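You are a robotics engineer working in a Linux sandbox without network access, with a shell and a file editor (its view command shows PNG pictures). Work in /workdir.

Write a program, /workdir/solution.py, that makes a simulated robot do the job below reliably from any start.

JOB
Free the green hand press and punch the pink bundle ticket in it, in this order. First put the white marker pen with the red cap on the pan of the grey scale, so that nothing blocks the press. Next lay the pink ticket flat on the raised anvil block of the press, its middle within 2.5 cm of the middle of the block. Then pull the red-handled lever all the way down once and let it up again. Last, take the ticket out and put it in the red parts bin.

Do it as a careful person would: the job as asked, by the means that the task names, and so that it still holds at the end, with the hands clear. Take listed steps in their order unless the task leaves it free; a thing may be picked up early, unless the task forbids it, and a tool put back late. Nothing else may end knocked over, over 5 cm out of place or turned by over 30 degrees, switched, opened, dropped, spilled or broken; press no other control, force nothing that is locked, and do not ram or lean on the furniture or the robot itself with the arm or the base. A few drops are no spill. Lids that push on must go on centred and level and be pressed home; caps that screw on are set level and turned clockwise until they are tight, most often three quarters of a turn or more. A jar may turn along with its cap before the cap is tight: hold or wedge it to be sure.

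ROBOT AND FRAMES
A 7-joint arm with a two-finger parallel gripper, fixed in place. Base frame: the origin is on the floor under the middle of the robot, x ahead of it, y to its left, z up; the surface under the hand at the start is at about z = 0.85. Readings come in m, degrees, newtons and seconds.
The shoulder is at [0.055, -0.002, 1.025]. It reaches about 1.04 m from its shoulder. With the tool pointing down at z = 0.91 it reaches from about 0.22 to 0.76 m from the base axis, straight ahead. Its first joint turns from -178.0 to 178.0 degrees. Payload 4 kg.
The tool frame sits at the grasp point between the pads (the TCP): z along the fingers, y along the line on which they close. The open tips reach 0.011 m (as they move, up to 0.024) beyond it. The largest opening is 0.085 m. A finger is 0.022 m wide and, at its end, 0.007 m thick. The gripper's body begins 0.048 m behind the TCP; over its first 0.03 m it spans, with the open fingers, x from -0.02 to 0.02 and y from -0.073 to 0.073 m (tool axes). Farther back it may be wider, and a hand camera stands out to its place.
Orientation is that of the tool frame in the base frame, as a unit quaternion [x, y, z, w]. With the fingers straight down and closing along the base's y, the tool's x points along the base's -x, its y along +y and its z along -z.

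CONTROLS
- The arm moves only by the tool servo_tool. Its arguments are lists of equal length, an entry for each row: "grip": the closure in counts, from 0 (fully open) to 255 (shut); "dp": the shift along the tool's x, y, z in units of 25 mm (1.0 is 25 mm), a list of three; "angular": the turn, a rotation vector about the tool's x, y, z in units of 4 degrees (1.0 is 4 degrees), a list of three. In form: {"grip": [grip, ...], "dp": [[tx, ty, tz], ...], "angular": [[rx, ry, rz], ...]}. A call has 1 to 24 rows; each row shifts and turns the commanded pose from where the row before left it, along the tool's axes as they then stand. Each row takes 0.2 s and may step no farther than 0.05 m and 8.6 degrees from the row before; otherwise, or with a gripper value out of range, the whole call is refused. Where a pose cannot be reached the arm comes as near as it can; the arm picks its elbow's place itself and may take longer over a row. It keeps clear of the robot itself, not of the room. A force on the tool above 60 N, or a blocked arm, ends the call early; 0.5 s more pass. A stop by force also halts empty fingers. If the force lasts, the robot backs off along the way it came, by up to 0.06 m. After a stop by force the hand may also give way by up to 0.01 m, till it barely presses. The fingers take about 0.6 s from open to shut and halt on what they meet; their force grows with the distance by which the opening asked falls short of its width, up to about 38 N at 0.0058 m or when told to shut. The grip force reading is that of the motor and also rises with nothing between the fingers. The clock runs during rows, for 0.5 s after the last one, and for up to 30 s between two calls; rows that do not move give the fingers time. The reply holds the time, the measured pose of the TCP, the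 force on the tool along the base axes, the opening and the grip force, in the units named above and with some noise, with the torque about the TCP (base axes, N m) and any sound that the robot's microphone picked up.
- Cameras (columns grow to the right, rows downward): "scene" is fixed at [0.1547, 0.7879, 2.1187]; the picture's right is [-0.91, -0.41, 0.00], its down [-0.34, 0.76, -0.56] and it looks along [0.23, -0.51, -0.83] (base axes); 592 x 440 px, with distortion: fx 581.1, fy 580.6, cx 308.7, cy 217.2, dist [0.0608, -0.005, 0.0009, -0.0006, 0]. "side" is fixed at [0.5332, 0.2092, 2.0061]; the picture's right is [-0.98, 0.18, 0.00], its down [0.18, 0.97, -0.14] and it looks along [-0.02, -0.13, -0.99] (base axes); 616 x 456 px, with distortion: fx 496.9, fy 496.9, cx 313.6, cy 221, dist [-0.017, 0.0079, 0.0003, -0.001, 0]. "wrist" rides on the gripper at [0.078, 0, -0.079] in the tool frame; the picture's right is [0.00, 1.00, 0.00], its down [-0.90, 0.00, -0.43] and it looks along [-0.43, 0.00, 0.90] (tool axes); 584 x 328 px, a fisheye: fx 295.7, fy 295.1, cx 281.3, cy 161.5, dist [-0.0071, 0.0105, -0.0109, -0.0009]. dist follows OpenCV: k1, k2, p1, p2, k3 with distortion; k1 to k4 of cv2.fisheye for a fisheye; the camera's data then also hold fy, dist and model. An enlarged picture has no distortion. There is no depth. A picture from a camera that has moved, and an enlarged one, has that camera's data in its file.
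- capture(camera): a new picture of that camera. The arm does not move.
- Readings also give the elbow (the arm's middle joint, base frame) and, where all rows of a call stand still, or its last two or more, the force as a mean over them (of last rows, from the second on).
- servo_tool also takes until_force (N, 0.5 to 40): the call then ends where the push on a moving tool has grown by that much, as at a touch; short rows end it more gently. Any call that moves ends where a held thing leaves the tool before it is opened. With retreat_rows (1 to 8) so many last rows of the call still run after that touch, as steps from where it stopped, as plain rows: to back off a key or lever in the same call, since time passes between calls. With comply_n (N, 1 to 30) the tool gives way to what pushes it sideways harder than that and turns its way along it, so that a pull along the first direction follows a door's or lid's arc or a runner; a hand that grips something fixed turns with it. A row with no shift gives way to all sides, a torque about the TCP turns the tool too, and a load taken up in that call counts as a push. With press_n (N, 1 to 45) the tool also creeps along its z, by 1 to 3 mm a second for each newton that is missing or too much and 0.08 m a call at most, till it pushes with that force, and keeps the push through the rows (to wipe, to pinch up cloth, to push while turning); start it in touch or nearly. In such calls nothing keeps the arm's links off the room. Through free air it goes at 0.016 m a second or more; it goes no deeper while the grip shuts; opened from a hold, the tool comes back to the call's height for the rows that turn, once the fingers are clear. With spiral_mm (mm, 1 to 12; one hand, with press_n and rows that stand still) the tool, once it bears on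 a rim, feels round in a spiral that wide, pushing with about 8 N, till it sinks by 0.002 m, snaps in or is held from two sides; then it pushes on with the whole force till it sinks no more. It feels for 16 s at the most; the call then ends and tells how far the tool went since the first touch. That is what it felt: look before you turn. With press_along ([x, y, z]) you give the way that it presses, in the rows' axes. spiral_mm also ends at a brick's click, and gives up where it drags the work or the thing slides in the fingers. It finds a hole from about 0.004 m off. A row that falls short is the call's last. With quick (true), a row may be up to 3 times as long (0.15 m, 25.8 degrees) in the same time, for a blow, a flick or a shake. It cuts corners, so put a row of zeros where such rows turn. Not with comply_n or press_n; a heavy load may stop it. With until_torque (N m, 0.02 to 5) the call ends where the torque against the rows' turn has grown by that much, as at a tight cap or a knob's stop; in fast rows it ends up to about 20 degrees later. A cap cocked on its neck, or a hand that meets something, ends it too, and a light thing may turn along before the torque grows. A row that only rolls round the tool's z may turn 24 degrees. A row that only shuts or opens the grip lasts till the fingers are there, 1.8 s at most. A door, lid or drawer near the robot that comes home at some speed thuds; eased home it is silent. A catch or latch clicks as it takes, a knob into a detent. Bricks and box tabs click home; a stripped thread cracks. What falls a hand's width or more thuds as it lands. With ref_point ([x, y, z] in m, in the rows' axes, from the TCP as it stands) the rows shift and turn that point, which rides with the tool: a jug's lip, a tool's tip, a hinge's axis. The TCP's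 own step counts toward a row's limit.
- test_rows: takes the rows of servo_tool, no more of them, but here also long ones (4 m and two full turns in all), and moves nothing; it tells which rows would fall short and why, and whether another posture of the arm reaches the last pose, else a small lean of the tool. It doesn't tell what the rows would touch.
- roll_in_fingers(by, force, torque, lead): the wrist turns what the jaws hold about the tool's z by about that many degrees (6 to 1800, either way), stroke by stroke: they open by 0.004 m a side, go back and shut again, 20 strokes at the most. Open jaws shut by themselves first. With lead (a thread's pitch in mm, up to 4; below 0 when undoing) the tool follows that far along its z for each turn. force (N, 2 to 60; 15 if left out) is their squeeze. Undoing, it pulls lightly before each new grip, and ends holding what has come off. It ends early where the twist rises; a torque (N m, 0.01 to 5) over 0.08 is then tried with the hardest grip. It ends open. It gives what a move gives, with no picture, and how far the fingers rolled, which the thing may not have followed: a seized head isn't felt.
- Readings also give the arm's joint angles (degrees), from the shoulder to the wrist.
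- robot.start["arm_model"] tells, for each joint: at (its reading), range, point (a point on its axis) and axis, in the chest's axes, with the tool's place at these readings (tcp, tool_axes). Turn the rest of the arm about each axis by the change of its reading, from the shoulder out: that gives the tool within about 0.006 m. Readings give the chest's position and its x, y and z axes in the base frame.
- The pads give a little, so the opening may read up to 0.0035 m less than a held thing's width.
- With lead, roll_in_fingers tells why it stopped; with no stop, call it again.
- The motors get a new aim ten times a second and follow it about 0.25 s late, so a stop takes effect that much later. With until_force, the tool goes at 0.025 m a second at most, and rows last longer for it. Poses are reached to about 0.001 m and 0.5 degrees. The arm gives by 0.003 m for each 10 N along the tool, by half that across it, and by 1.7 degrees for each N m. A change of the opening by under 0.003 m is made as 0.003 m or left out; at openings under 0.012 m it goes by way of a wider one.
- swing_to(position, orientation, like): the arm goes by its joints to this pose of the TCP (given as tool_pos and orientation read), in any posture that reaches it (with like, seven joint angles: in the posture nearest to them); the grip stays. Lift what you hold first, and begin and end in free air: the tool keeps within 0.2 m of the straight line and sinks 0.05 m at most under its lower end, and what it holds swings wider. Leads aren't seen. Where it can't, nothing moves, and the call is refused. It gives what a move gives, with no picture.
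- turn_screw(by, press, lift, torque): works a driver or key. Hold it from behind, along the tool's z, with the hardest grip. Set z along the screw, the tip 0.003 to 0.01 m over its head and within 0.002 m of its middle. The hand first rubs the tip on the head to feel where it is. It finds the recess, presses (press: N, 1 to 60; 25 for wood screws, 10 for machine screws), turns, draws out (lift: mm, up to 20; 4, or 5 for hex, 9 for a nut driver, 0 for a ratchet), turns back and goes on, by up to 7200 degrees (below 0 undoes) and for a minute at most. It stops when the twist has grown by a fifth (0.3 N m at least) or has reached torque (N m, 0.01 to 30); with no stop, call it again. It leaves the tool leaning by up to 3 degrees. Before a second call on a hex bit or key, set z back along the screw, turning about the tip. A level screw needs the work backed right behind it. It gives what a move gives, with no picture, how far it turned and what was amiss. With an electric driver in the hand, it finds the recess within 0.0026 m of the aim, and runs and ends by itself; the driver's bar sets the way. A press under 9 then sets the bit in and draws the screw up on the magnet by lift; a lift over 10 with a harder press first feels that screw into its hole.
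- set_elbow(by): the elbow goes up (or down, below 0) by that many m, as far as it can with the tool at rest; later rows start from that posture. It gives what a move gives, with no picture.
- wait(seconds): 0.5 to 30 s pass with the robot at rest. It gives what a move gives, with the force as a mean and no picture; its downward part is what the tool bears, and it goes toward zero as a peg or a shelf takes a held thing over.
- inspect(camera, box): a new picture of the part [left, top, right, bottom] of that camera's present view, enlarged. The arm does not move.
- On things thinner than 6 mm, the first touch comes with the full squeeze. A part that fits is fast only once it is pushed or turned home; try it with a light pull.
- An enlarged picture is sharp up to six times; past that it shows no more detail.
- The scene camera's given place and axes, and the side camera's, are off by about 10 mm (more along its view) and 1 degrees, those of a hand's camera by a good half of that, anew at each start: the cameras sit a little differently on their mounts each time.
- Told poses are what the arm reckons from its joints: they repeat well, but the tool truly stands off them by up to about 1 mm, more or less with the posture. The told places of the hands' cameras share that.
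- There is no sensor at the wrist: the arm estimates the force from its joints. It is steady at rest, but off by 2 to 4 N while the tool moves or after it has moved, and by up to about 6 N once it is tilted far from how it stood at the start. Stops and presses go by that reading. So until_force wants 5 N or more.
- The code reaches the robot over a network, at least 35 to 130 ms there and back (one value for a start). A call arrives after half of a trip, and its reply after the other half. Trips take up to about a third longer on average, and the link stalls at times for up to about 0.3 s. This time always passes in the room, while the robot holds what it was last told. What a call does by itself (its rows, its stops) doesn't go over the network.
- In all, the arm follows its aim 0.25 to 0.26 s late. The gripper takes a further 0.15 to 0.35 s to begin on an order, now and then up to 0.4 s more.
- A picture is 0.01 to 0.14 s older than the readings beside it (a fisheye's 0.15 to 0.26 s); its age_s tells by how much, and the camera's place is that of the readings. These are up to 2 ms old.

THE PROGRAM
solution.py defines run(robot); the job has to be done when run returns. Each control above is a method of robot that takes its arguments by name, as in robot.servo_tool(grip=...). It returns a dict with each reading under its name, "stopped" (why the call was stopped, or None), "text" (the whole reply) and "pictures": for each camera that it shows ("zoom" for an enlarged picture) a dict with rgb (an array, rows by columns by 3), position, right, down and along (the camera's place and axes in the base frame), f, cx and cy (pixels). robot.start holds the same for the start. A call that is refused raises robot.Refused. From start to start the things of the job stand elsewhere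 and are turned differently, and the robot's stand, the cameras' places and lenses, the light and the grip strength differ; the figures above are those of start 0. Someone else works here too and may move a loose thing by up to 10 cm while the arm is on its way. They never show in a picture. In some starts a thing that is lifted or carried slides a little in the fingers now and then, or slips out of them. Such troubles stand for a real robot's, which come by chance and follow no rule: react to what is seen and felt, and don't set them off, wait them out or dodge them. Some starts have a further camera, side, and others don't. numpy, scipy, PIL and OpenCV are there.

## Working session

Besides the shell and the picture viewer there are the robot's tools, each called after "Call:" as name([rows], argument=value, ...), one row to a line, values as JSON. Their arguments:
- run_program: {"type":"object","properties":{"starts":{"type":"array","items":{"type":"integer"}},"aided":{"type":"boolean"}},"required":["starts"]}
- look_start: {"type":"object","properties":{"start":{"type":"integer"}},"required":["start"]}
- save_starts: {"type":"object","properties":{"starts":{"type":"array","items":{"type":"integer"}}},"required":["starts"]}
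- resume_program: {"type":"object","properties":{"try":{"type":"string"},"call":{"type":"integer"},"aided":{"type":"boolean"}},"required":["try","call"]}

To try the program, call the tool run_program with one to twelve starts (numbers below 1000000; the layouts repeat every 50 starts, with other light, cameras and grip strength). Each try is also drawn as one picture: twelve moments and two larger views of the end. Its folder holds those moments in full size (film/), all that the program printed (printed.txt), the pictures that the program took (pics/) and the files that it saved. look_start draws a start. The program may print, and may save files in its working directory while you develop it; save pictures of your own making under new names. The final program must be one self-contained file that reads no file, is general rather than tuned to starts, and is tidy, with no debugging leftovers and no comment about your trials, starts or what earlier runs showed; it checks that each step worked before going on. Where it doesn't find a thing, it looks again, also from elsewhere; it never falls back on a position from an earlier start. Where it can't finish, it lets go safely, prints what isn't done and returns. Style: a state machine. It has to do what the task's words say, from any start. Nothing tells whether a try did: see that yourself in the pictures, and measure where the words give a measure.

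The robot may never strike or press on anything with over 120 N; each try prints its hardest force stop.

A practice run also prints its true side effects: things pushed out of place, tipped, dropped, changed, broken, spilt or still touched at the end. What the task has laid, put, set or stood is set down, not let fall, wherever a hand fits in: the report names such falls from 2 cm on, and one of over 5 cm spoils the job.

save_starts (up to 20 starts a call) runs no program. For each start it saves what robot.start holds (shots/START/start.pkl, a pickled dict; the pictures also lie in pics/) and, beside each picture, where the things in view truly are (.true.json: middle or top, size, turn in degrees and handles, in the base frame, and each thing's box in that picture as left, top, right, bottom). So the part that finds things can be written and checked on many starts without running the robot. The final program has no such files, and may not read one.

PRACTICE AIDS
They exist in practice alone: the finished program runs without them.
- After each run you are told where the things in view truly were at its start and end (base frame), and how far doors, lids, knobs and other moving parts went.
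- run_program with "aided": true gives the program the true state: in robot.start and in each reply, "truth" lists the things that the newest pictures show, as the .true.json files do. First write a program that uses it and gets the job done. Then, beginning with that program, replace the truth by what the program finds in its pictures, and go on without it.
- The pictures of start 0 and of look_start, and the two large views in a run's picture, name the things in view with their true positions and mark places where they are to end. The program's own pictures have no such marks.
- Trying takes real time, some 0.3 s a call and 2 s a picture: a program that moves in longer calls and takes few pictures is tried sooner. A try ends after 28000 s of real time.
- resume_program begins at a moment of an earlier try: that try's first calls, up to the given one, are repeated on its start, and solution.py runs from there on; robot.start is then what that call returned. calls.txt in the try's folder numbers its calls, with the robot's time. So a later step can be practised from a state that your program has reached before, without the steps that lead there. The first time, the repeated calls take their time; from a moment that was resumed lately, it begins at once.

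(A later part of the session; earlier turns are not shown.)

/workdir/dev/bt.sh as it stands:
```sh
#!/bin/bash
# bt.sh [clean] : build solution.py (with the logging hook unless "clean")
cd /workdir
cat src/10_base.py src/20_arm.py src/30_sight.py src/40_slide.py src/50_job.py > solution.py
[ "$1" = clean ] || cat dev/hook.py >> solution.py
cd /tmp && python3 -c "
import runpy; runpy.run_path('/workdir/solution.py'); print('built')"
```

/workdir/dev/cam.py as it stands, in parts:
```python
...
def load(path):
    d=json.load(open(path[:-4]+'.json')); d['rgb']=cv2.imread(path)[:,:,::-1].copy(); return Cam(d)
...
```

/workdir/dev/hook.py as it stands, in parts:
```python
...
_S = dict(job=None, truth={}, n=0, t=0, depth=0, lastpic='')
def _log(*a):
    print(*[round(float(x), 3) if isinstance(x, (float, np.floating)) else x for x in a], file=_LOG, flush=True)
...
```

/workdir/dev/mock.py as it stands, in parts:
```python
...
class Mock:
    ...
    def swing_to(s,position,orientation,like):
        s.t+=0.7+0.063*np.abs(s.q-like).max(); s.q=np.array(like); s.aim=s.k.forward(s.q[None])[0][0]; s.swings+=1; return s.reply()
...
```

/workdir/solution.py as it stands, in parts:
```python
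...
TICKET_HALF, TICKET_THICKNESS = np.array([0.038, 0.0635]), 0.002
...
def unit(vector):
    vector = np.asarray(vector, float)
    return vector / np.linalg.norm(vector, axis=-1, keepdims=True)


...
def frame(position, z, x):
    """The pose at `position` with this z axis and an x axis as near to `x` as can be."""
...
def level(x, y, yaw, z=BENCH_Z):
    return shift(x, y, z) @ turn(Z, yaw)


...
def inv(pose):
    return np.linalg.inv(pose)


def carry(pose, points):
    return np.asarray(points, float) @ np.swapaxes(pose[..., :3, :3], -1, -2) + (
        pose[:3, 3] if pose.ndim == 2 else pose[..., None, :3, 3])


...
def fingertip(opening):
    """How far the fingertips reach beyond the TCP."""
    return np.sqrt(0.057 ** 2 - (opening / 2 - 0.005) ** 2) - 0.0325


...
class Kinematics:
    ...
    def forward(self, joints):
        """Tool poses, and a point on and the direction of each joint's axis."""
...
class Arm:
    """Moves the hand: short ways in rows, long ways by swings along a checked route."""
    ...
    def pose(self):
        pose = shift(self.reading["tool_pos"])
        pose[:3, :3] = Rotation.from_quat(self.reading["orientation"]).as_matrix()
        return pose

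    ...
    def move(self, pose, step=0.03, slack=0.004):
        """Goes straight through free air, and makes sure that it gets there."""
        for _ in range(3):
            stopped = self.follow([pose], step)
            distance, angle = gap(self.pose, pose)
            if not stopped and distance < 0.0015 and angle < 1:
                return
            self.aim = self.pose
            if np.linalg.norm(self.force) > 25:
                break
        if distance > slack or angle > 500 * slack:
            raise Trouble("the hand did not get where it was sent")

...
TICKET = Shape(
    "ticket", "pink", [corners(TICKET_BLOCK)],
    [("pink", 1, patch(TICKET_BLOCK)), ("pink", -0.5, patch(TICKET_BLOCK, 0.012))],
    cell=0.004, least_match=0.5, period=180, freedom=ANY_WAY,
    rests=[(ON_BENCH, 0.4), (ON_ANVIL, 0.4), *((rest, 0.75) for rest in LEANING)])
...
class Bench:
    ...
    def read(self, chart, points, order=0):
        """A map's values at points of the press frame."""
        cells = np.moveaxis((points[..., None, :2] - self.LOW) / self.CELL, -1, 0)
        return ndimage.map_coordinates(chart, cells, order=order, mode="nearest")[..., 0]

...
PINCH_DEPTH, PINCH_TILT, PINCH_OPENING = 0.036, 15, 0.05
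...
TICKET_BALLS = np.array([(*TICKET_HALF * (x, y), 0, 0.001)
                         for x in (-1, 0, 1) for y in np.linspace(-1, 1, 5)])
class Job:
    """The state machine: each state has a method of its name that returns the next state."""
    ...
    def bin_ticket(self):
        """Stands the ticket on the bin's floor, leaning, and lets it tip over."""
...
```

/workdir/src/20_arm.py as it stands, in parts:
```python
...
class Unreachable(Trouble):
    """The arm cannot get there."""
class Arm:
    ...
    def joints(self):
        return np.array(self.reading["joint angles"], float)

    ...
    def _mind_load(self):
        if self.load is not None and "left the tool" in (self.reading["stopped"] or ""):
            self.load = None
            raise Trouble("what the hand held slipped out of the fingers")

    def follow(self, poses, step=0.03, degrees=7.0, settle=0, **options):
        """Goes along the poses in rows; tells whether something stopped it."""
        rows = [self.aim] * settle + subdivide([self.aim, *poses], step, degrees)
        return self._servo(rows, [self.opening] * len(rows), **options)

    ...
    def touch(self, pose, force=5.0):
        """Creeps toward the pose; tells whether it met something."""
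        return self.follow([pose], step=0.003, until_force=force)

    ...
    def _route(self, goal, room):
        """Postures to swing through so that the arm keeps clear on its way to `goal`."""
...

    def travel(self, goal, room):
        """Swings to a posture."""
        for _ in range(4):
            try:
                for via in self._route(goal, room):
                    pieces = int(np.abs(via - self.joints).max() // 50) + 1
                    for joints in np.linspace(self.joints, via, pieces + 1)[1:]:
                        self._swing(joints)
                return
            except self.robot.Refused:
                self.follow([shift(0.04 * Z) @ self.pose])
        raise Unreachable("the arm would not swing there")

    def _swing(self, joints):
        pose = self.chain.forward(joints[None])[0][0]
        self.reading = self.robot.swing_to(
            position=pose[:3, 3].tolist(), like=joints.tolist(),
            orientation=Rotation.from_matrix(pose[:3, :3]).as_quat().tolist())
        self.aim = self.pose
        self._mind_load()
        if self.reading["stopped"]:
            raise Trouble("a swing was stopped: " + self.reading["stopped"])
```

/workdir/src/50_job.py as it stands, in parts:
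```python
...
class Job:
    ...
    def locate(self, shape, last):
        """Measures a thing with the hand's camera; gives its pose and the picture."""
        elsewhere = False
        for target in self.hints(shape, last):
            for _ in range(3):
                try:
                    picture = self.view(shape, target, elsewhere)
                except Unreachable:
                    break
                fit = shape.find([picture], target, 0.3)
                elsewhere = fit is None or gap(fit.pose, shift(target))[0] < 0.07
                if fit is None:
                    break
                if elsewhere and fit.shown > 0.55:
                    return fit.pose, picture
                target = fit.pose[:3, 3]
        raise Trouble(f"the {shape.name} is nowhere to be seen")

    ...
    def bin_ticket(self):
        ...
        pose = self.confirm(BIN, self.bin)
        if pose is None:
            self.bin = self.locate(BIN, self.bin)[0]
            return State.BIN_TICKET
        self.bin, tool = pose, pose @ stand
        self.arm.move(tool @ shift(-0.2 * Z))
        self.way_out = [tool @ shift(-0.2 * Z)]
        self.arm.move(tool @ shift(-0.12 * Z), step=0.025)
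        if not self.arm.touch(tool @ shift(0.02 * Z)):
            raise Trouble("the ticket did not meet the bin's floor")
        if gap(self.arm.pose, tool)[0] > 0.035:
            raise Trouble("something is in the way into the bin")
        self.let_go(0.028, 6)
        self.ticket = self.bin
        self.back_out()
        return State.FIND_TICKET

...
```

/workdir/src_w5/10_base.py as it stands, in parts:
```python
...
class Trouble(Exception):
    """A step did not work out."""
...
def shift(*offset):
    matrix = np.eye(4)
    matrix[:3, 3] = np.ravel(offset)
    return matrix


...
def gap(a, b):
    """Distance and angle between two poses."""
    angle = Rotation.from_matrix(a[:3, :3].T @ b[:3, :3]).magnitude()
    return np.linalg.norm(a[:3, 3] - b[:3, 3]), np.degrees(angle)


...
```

View /workdir/runs/025_start56/film.png

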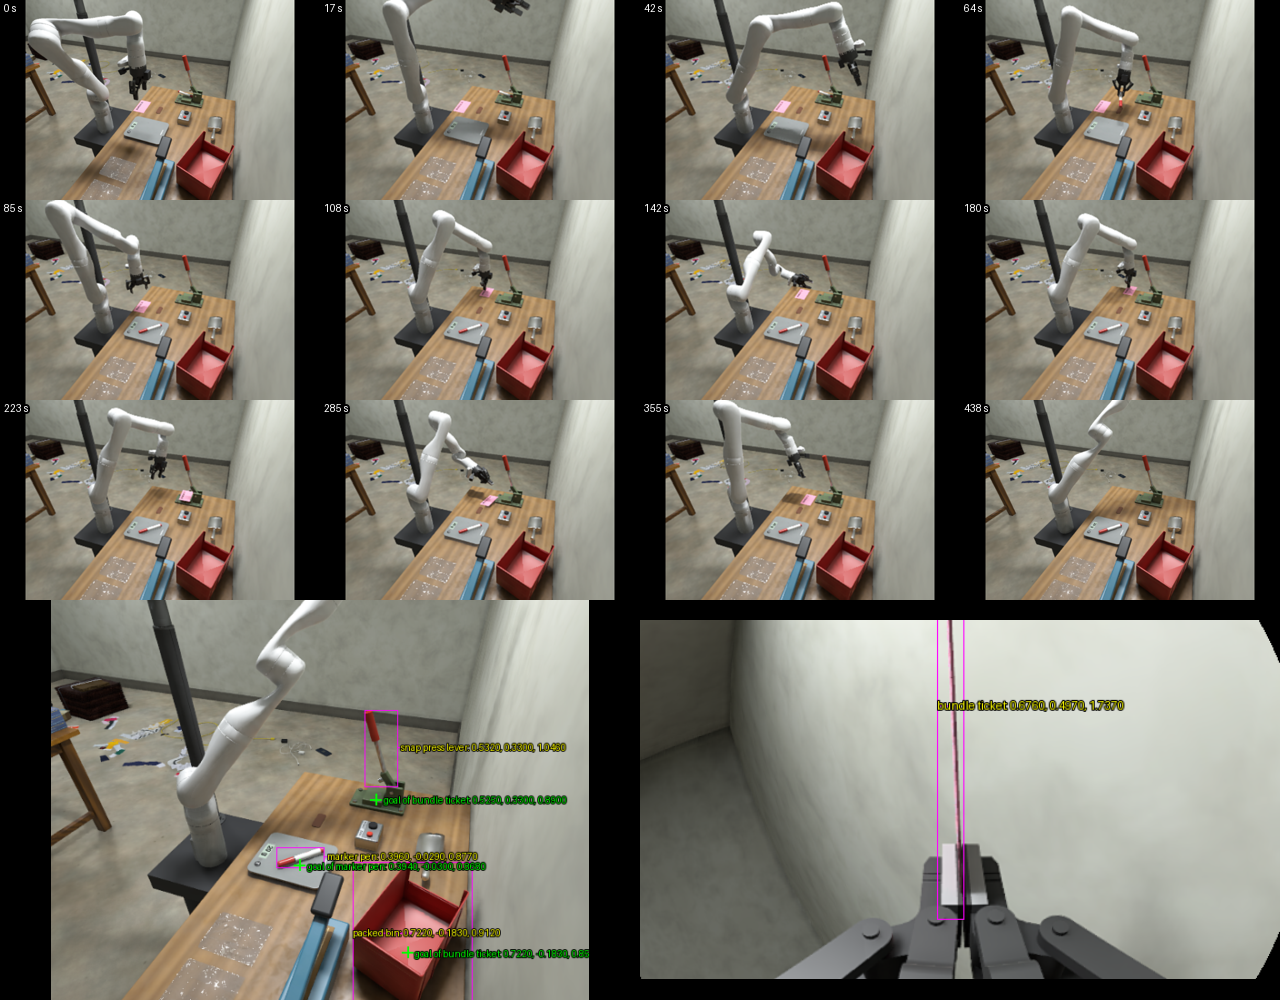

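```bash
cd /workdir; cat > dev/res56.py <<'E'
np.set_printoptions(precision=3, suppress=True, linewidth=200)
def run(robot):
    j = Job.__new__(Job); j.arm = arm = Arm(robot); arm.opening = 0.0
    j.press = level(0.54039, 0.331011, 0.05)
    j.bench = type('B', (), dict(left=0.121, front=-0.335))()
    j.bin = j.press @ level(0.182, -0.516, 71, 0)
    j.in_hand = inv(frame((PINCH_DEPTH - fingertip(0) - TICKET_HALF[0], TICKET_HALF[1] - 0.006, 0), X, -Y))
    j.held = TICKET; j.way_out = []
    arm.load = np.column_stack([carry(j.in_hand, TICKET_BALLS[:, :3]), TICKET_BALLS[:, 3]])
    print('start', arm.joints, arm.pose[:3, 3]); print(arm.chain.limits.T)
    sw = Arm._swing; rt = Arm._route
    def swing(s, q):
        a = s.joints
        way = s.chain.forward(np.linspace(a, q, 11))[0][:, :3, 3]
        dev = np.linalg.norm(np.cross(way - way[0], unit(way[-1] - way[0])), axis=1).max()
        info = 'to %s at %s dev %.3f sink %.3f' % (q.round(), way[-1], dev, min(way[[0, -1], 2]) - way[:, 2].min())
        try: sw(s, q); print('ok ', info, 'miss', (s.joints - q).round())
        except robot.Refused as e: print('REF', info, 'from', a.round()); raise
    def route(s, goal, room):
        r = rt(s, goal, room); print('route', [v.round() for v in r]); return r
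    Arm._swing = swing; Arm._route = route
    Job.confirm = lambda *a: 1 / 0
    try: j.bin_ticket()
    except (Trouble, ZeroDivisionError) as e: print('end', e)
E
dev/bt.sh clean; cat dev/res56.py >> solution.py
```

```text
built
```

Call:
resume_program(try="025_start56", call=223)

```text
start 56: the program ran to its end; ended at 421 s after 3 calls; force stops 0; side effects: ticket is still touched; picture: runs/026_start56/film.png
truly, at the start (base frame, m): marker pen middle [0.523, 0.329, 0.907], turned 1.0 degrees; bench scale pan top [0.394, -0.03, 0.868], turned -90.0 degrees; bundle ticket middle [0.251, 0.171, 0.851], turned 90.0 degrees; snap press anvil top [0.541, 0.33, 0.89], turned -90.0 degrees; snap press lever middle [0.532, 0.33, 1.046], turned to -55.0 degrees (shut -55.0, open 0.0); packed bin middle [0.722, -0.183, 0.912], turned 161.0 degrees; bench scale middle [0.376, -0.03, 0.859], turned -90.0 degrees; bench scale tare button middle [0.29, -0.085, 0.869], slid to -0.0 (shut 0.0, open 0.002); zero key middle [0.562, 0.106, 0.897], slid to -0.0 (shut 0.0, open 0.005); leather tab middle [0.376, 0.17, 0.852], turned -90.0 degrees; count key middle [0.562, 0.149, 0.897], slid to -0.0 (shut 0.0, open 0.005); poly bag middle [0.349, -0.29, 0.85], its own corners [[0.276, -0.24, 0.85], [0.276, -0.34, 0.851], [0.416, -0.34, 0.85], [0.416, -0.24, 0.85]], 100% lying open; sealer arm middle [0.556, -0.336, 0.985], turned to -16.0 degrees (shut -16.0, open 0.0); tally counter middle [0.556, 0.13, 0.871], turned -90.0 degrees; bag sealer middle [0.556, -0.37, 0.9], turned -90.0 degrees
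truly, at the end (base frame, m): marker pen middle [0.396, -0.029, 0.877], turned -135.0 degrees; bench scale pan top [0.394, -0.03, 0.868], turned -90.0 degrees; bundle ticket middle [0.683, -0.118, 1.146], turned -101.0 degrees; snap press anvil top [0.541, 0.33, 0.89], turned -90.0 degrees; snap press lever middle [0.532, 0.33, 1.046], turned to -55.0 degrees (shut -55.0, open 0.0); packed bin middle [0.722, -0.183, 0.912], turned 161.0 degrees; sealer arm middle [0.556, -0.336, 0.985], turned to -16.0 degrees (shut -16.0, open 0.0); bag sealer middle [0.556, -0.37, 0.9], turned -90.0 degrees; bag sealer plug middle [0.838, -0.51, 1.01], turned -90.0 degrees; zero key middle [0.562, 0.106, 0.897], slid to -0.0 (shut 0.0, open 0.005); parts scoop middle [0.736, 0.11, 0.871], turned -90.0 degrees; count key middle [0.562, 0.149, 0.897], slid to -0.0 (shut 0.0, open 0.005); bag sealer cord middle [0.748, -0.5, 0.878]; tally counter middle [0.556, 0.13, 0.871], turned -90.0 degrees; bench scale middle [0.376, -0.03, 0.859], turned -90.0 degrees
truly, parts that move: snap press lever turns from -55 (shut) to 0 (open) degrees: -55 at the start, -55 to 0 on the way, -55 at the end; bench scale tare button slides from 0 (shut) to 2 (open) mm: -0 at the start, -0 to -0 on the way, -0 at the end; zero key slides from 0 (shut) to 5 (open) mm: -0 at the start, -0 to -0 on the way, -0 at the end; count key slides from 0 (shut) to 5 (open) mm: -0 at the start, -0 to -0 on the way, -0 at the end; sealer arm turns from -16 (shut) to 0 (open) degrees: -16 at the start, -16 to -16 on the way, -16 at the end
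start [ 51.2  28.5 -19.3  84.3 -65.4 -17.4   2.9] [0.448 0.675 1.199]
[[-175. -126. -175.    2. -175. -117. -175.]
 [ 175.  126.  175.  145.  175.  117.  175.]]
route [array([  2.,  17.,  -4.,  70., -34.,  51.,  63.]), array([-25.,  31.,   3.,  49., -21.,  83., 101.])]
ok  to [ 27.  23. -12.  77. -50.  17.  33.] at [0.623 0.498 1.261] dev 0.023 sink 0.000 miss [ 1. -0.  2. -0. -2.  1.  1.]
ok  to [  2.  17.  -4.  70. -34.  51.  63.] at [0.68  0.199 1.255] dev 0.022 sink 0.000 miss [ 1. -0.  1.  0. -1. -0.  1.]
ok  to [-25.  31.   3.  49. -21.  83. 101.] at [ 0.66  -0.182  1.159] dev 0.035 sink 0.000 miss [-0. -0. -1.  0.  0. -0. -0.]
end division by zero
```

```bash
cd /workdir; python3 - <<'E'
s=open('dev/res56.py').read()
s=s.replace("""        except robot.Refused as e: print('REF', info, 'from', a.round()); raise
""","""        except robot.Refused as e:
            print('REF', info, 'from', a.round())
            for share in (0.75, 0.5, 0.25):
                try:
                    sw(s, a + share * (q - a)); print('  share', share, 'ok miss', (s.joints - a - share * (q - a)).round()); break
                except robot.Refused: print('  share', share, 'refused')
            raise
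""").replace("self.follow","self.follow")
s=s.replace("    try: j.bin_ticket()","    Arm.follow = lambda *a, **k: None\n    try: j.bin_ticket()")
open('dev/res56.py','w').write(s)
E
dev/bt.sh clean; cat dev/res56.py >> solution.py; sed -n 232,240p runs/025_start56/calls.txt
```

```text
built
232 425.1 s servo_tool
233 427.3 s servo_tool
234 428.2 s servo_tool
235 429.2 s servo_tool
236 430.1 s servo_tool
237 431.6 s servo_tool
238 432.5 s servo_tool
239 433.5 s servo_tool
240 434.5 s servo_tool
```

Call:
resume_program(try="025_start56", call=233)

```text
start 56: the program ran to its end; ended at 436 s after 8 calls; force stops 0; side effects: ticket is still touched; picture: runs/027_start56/film.png
truly, at the start (base frame, m): marker pen middle [0.523, 0.329, 0.907], turned 1.0 degrees; bench scale pan top [0.394, -0.03, 0.868], turned -90.0 degrees; bundle ticket middle [0.251, 0.171, 0.851], turned 90.0 degrees; snap press anvil top [0.541, 0.33, 0.89], turned -90.0 degrees; snap press lever middle [0.532, 0.33, 1.046], turned to -55.0 degrees (shut -55.0, open 0.0); packed bin middle [0.722, -0.183, 0.912], turned 161.0 degrees; bench scale middle [0.376, -0.03, 0.859], turned -90.0 degrees; bench scale tare button middle [0.29, -0.085, 0.869], slid to -0.0 (shut 0.0, open 0.002); zero key middle [0.562, 0.106, 0.897], slid to -0.0 (shut 0.0, open 0.005); leather tab middle [0.376, 0.17, 0.852], turned -90.0 degrees; count key middle [0.562, 0.149, 0.897], slid to -0.0 (shut 0.0, open 0.005); poly bag middle [0.349, -0.29, 0.85], its own corners [[0.276, -0.24, 0.85], [0.276, -0.34, 0.851], [0.416, -0.34, 0.85], [0.416, -0.24, 0.85]], 100% lying open; sealer arm middle [0.556, -0.336, 0.985], turned to -16.0 degrees (shut -16.0, open 0.0); tally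 counter middle [0.556, 0.13, 0.871], turned -90.0 degrees; bag sealer middle [0.556, -0.37, 0.9], turned -90.0 degrees
truly, at the end (base frame, m): marker pen middle [0.396, -0.029, 0.877], turned -135.0 degrees; bench scale pan top [0.394, -0.03, 0.868], turned -90.0 degrees; bundle ticket middle [0.681, -0.119, 1.151], turned -99.0 degrees; snap press anvil top [0.541, 0.33, 0.89], turned -90.0 degrees; snap press lever middle [0.532, 0.33, 1.046], turned to -55.0 degrees (shut -55.0, open 0.0); packed bin middle [0.722, -0.183, 0.912], turned 161.0 degrees; sealer arm middle [0.556, -0.336, 0.985], turned to -16.0 degrees (shut -16.0, open 0.0); bag sealer middle [0.556, -0.37, 0.9], turned -90.0 degrees; bag sealer plug middle [0.838, -0.51, 1.01], turned -90.0 degrees; zero key middle [0.562, 0.106, 0.897], slid to -0.0 (shut 0.0, open 0.005); parts scoop middle [0.736, 0.11, 0.871], turned -90.0 degrees; bag sealer cord middle [0.748, -0.5, 0.878]; count key middle [0.562, 0.149, 0.897], slid to -0.0 (shut 0.0, open 0.005); tally counter middle [0.556, 0.13, 0.871], turned -90.0 degrees; bench scale middle [0.376, -0.03, 0.859], turned -90.0 degrees
truly, parts that move: snap press lever turns from -55 (shut) to 0 (open) degrees: -55 at the start, -55 to -55 on the way, -55 at the end; bench scale tare button slides from 0 (shut) to 2 (open) mm: -0 at the start, -0 to -0 on the way, -0 at the end; zero key slides from 0 (shut) to 5 (open) mm: -0 at the start, -0 to -0 on the way, -0 at the end; count key slides from 0 (shut) to 5 (open) mm: -0 at the start, -0 to -0 on the way, -0 at the end; sealer arm turns from -16 (shut) to 0 (open) degrees: -16 at the start, -16 to -16 on the way, -16 at the end
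start [  39.6   41.2  -72.6    1.3 -111.1  -29.9  157.7] [0.644 0.501 1.683]
[[-175. -126. -175.    2. -175. -117. -175.]
 [ 175.  126.  175.  145.  175.  117.  175.]]
route [array([-18.,  26.,  -5.,  36., -30.,  82., 100.]), array([-25.,  31.,   3.,  49., -21.,  83., 101.])]
REF to [ 20.  36. -50.  13. -84.   8. 138.] at [0.621 0.348 1.822] dev 0.029 sink 0.000 from [  40.   41.  -73.    1. -111.  -30.  158.]
  share 0.75 ok miss [ 0.  0. -0. -0. -2. -0.  2.]
route [array([-20.,  23.,  -5.,  44., -32.,  80., 103.]), array([-25.,  31.,   3.,  49., -21.,  83., 101.])]
REF to [  3.  30. -31.  27. -63.  39. 124.] at [0.649 0.342 1.688] dev 0.031 sink 0.000 from [ 25.  38. -56.  10. -93.  -2. 146.]
  share 0.75 refused
  share 0.5 ok miss [-0. -0. -1.  1. -1. -0.  1.]
route [array([-19.,  24.,  -7.,  42., -34.,  76., 105.]), array([-25.,  31.,   3.,  49., -21.,  83., 101.])]
ok  to [ -3.  29. -26.  31. -56.  47. 121.] at [0.688 0.303 1.609] dev 0.018 sink 0.000 miss [-0. -0. -0.  0.  0. -0. -0.]
ok  to [-19.  24.  -7.  42. -34.  76. 105.] at [0.704 0.012 1.342] dev 0.038 sink 0.000 miss [-1. -0. -1.  0.  1. -1. -0.]
ok  to [-25.  31.   3.  49. -21.  83. 101.] at [ 0.66  -0.182  1.159] dev 0.016 sink 0.000 miss [-1. -0. -2.  0.  1. -1. -1.]
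end division by zero
```

```bash
cd /workdir; python3 - <<'E'
p='src/20_arm.py'; s=open(p).read()
a=s.index('    def travel(self, goal, room):')
new='''    def travel(self, goal, room):
        """Swings to a posture. Where the arm refuses, rows take it a bit of the way."""
        for _ in range(6):
            for via in self._route(goal, room):
                if not self._swing_toward(via):
                    count = int(np.abs(via - self.joints).max() // 5) + 2
                    way = np.linspace(self.joints, via, count)[1:6]
                    if self.follow(list(self.chain.forward(way)[0])):
                        raise Trouble("the arm was stopped: " + self.reading["stopped"])
                    break
            distance, angle = gap(self.pose, self.chain.forward(goal[None])[0][0])
            if distance < 0.012 and angle < 3:
                return
        raise Unreachable("the arm would not swing there")

    def _swing_toward(self, goal):
        """Goes straight on in the joints, by swings of a length that the arm accepts."""
        start, done = self.joints, 0.0
        piece = 1 / (np.abs(goal - start).max() // 50 + 1)
        while done < 0.999:
            shares = dict.fromkeys(min(done + size * piece, 1) for size in (1, 0.7, 1.4, 0.4, 0.2))
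            done = next((s for s in shares if self._swing(start + s * (goal - start))), None)
            if done is None:
                return False
        return True

    def _swing(self, joints):
        pose = self.chain.forward(joints[None])[0][0]
        try:
            self.reading = self.robot.swing_to(
                position=pose[:3, 3].tolist(), like=joints.tolist(),
                orientation=Rotation.from_matrix(pose[:3, :3]).as_quat().tolist())
        except self.robot.Refused:
            return False
        self.aim = self.pose
        self._mind_load()
        if self.reading["stopped"]:
            raise Trouble("the arm was stopped: " + self.reading["stopped"])
        return True


'''
print(repr(s[-200:]))
open(p,'w').write(s[:a]+new)
E
awk '/STATE bin_ticket/{f=1} f' runs/025_start53/log.txt | cut -c1-160 | head -24; echo; awk '/STATE slide_ticket/{f=1} /STATE pinch/{f=0} f' runs/025_start54/log.txt | grep -v "pic" | cut -c1-130 | head -28; sed -n 60,66p runs/025_start54/calls.txt
```

```text
'[:3, :3]).as_quat().tolist())\n        self.aim = self.pose\n        self._mind_load()\n        if self.reading["stopped"]:\n            raise Trouble("a swing was stopped: " + self.reading["stopped"])\n\n\n'
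STATE bin_ticket call 123 t 246.7
   begin 127 25 of 216 q [-28  40 -17  32  -2  92 104] cpu 0.6
  pic 128 #146 wrist t 256.1 
   fit bin shown 0.721 matched 0.873 at [ 206 -586    0] yaw 86 tilt 0
   touch 131 True left 88.4 F [ 0.6 -0.7  0. ]
TROUBLE bin_ticket something is in the way into the bin
STATE recover call 131 t 263.2
STATE bin_ticket call 132 t 265.4
   begin 133 25 of 216 q [-28  40 -17  32  -2  92 103] cpu 0.5
  pic 134 #153 wrist t 267.0 
   fit bin shown 0.736 matched 0.848 at [ 204 -585    0] yaw 85 tilt 0
   touch 138 True left 8.8 F [ 0.1 -2.   0.8]
STATE find_ticket call 140 t 285.4
   begin 143 78 of 104 q [-18  31 -14  51   6  82  96] cpu 0.2
  pic 144 #164 wrist t 289.9 
   find ticket shown 1.0 matched 1.0 at [ 230 -581    7] yaw -2 tilt 2 cpu 0.1
STATE find_pen call 144 t 289.9
   begin 147 6 of 104 q [-14   8  12  93 -24  91 118] cpu 0.4
  pic 148 #169 wrist t 294.9 
   find pen shown 1.0 matched 0.944 at [-143 -361   28] yaw 44 tilt 13 cpu 0.6
   find scale shown 0.96 matched 0.975 at [-162 -362    0] yaw 0 tilt 0 cpu 0.2
END t 294.9 calls 148 cpu 14 True True True

STATE slide_ticket call 47 t 90.5
   plan cpu 0.6
   begin 50 0 of 2 q [ 18  35 -28  87  18  63 130] cpu 0.1
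   fit ticket shown 1.0 matched 0.99 at [ -81 -142    1] yaw 0 tilt 0
   touch 54 True left 8.6 F [-2.4 -2.5  1.2]
   drag 58 [ -80.7 -142.1    0.5] -> [ -95.  -135.5   22.5]
   fit ticket shown 1.0 matched 1.0 at [-100 -187    1] yaw 3 tilt 0
   touch 62 True left 8.7 F [-0.9  0.2  0.5]
   stop 64 stopped in row 2: the held thing left the tool; the commanded pose is now the measured one
   drag 66 [-100.1 -187.4    3. ] -> [ -90.  -140.5   15. ]
   fit ticket shown 0.971 matched 0.99 at [ -88 -147    1] yaw 16 tilt 0
   touch 70 True left 8.7 F [-0.6 -2.3  1.3]
   stop 72 stopped in row 2: the held thing left the tool; the commanded pose is now the measured one
   drag 74 [ -87.7 -147.3   16. ] -> [ -95.  -135.5   30. ]
   fit ticket shown 0.952 matched 0.99 at [ -93 -138    1] yaw 30 tilt 0
   touch 78 True left 8.6 F [-1.6 -1.4 -0.4]
   stop 80 stopped in row 2: the held thing left the tool; the commanded pose is now the measured one
   drag 82 [ -92.6 -137.8   30.3] -> [-110.  -105.5   37.5]
   fit ticket shown 0.971 matched 0.99 at [-105 -110    1] yaw 38 tilt 0
   touch 86 True left 7.9 F [-1.2 -0.7  0.5]
   drag 90 [-104.9 -110.2   37.9] -> [-140.   -65.5   37.5]
   fit ticket shown 0.904 matched 0.989 at [-138  -65    1] yaw 38 tilt 0
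   touch 94 True left 8.5 F [-2.5 -0.7  0.3]
   drag 98 [-138.4  -65.2   38.1] -> [-170.   -35.5   37.5]
   fit ticket shown 0.894 matched 0.989 at [-169  -36    1] yaw 38 tilt 0
   touch 102 True left 8.6 F [ 1.2 -0.2 -1. ]
   drag 106 [-169.1  -35.9   38.2] -> [-175.   -25.5   15. ]
   fit ticket shown 1.0 matched 0.99 at [-178  -28    1] yaw 19 tilt 0
60 111.7 s servo_tool
61 112.8 s servo_tool
62 114.6 s servo_tool
63 118.0 s servo_tool
64 118.9 s servo_tool
65 119.7 s servo_tool
66 120.5 s servo_tool
```

```bash
cd /workdir; for d in runs/01[4-9]* runs/02*; do awk '/^STATE/{s=$2} s=="bin_ticket" && /touch/ {printf "%s ", $5}' $d/log.txt 2>/dev/null; done; echo; echo place; for d in runs/01[4-9]* runs/02*; do awk '/^STATE/{s=$2} s=="place_pen" && /touch/ {printf "%s ", $5}' $d/log.txt 2>/dev/null; done; echo; echo slide; for d in runs/01[4-9]* runs/02*; do awk '/^STATE/{s=$2} s=="slide_ticket" && /touch/ {print $5}' $d/log.txt 2>/dev/null; done | sort -n | awk '{a[NR]=$1} END{print NR, a[1],a[2],a[3],a[int(NR/2)],a[NR-4],a[NR-3],a[NR-2],a[NR-1],a[NR]}'
```

```text
25.4 29.8 25.4 24.7 27.7 7.7 24.6 24.3 22.4 25.4 25.7 23.4 24.7 27.9 24.7 33.6 22.8 23.8 24.3 23.0 46.9 22.8 25.4 24.3 25.5 25.9 22.7 25.3 30.1 23.5 28.2 25.4 24.8 24.0 24.3 25.3 27.8 25.3 24.4 88.4 8.8 22.8 26.2 23.6 25.6 27.4 8.9 
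place
16.6 16.3 16.1 15.7 16.4 16.4 15.5 16.4 16.4 16.6 16.6 16.0 16.4 17.0 16.5 16.5 16.6 16.6 16.5 17.1 16.6 16.5 16.6 16.9 16.4 16.5 16.8 16.3 16.7 16.7 16.3 15.5 16.2 16.2 16.6 16.3 17.2 16.5 17.2 16.5 16.6 17.0 16.7 16.9 12.4 12.1 12.1 12.0 12.3 12.0 11.4 9.9 11.7 9.3 16.7 16.8 16.5 17.1 16.4 16.4 16.9 16.4 16.9 15.4 16.4 16.8 16.4 16.7 16.2 
slide
475 5.8 6.1 6.2 8.4 11.0 11.3 12.1 12.1 12.2
```

```bash
cd /workdir; python3 - <<'E'
p='src/50_job.py'; s=open(p).read()
old='''        if not self.arm.touch(tool @ shift(0.02 * Z)):
            raise Trouble("the ticket did not meet the bin's floor")
        if gap(self.arm.pose, tool)[0] > 0.035:
            raise Trouble("something is in the way into the bin")
'''
new='''        for _ in range(3):
            if not self.arm.touch(tool @ shift(0.03 * Z)):
                raise Trouble("the ticket did not meet the bin's floor")
            short = (inv(self.arm.pose) @ tool)[2, 3]
            if short < 0.015:
                break
        if short > 0.035:
            raise Trouble("something is in the way into the bin")
'''
assert old in s
open(p,'w').write(s.replace(old,new))
p='dev/hook.py'; s=open(p).read()
s=s.replace("def run(robot):","""_swing0 = Arm._swing
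def _swing1(s, q):
    a = s.joints; j = _S['job']; ok = _swing0(s, q)
    if not ok: _log('   refused from', np.round(a).astype(int), 'to', np.round(q).astype(int))
    elif s.load is not None and j.press is not None:
        way = carry(inv(j.press) @ s.chain.forward(np.linspace(a, q, 3)[1:])[0], s.load[:, :3].mean(axis=0)[None])[:, 0]
        _log('   carried', *np.round(way * 1000).astype(int), 'q', np.round(s.joints).astype(int))
    return ok
Arm._swing = _swing1
def run(robot):""")
open(p,'w').write(s)
E
dev/bt.sh
```

```text
built
```

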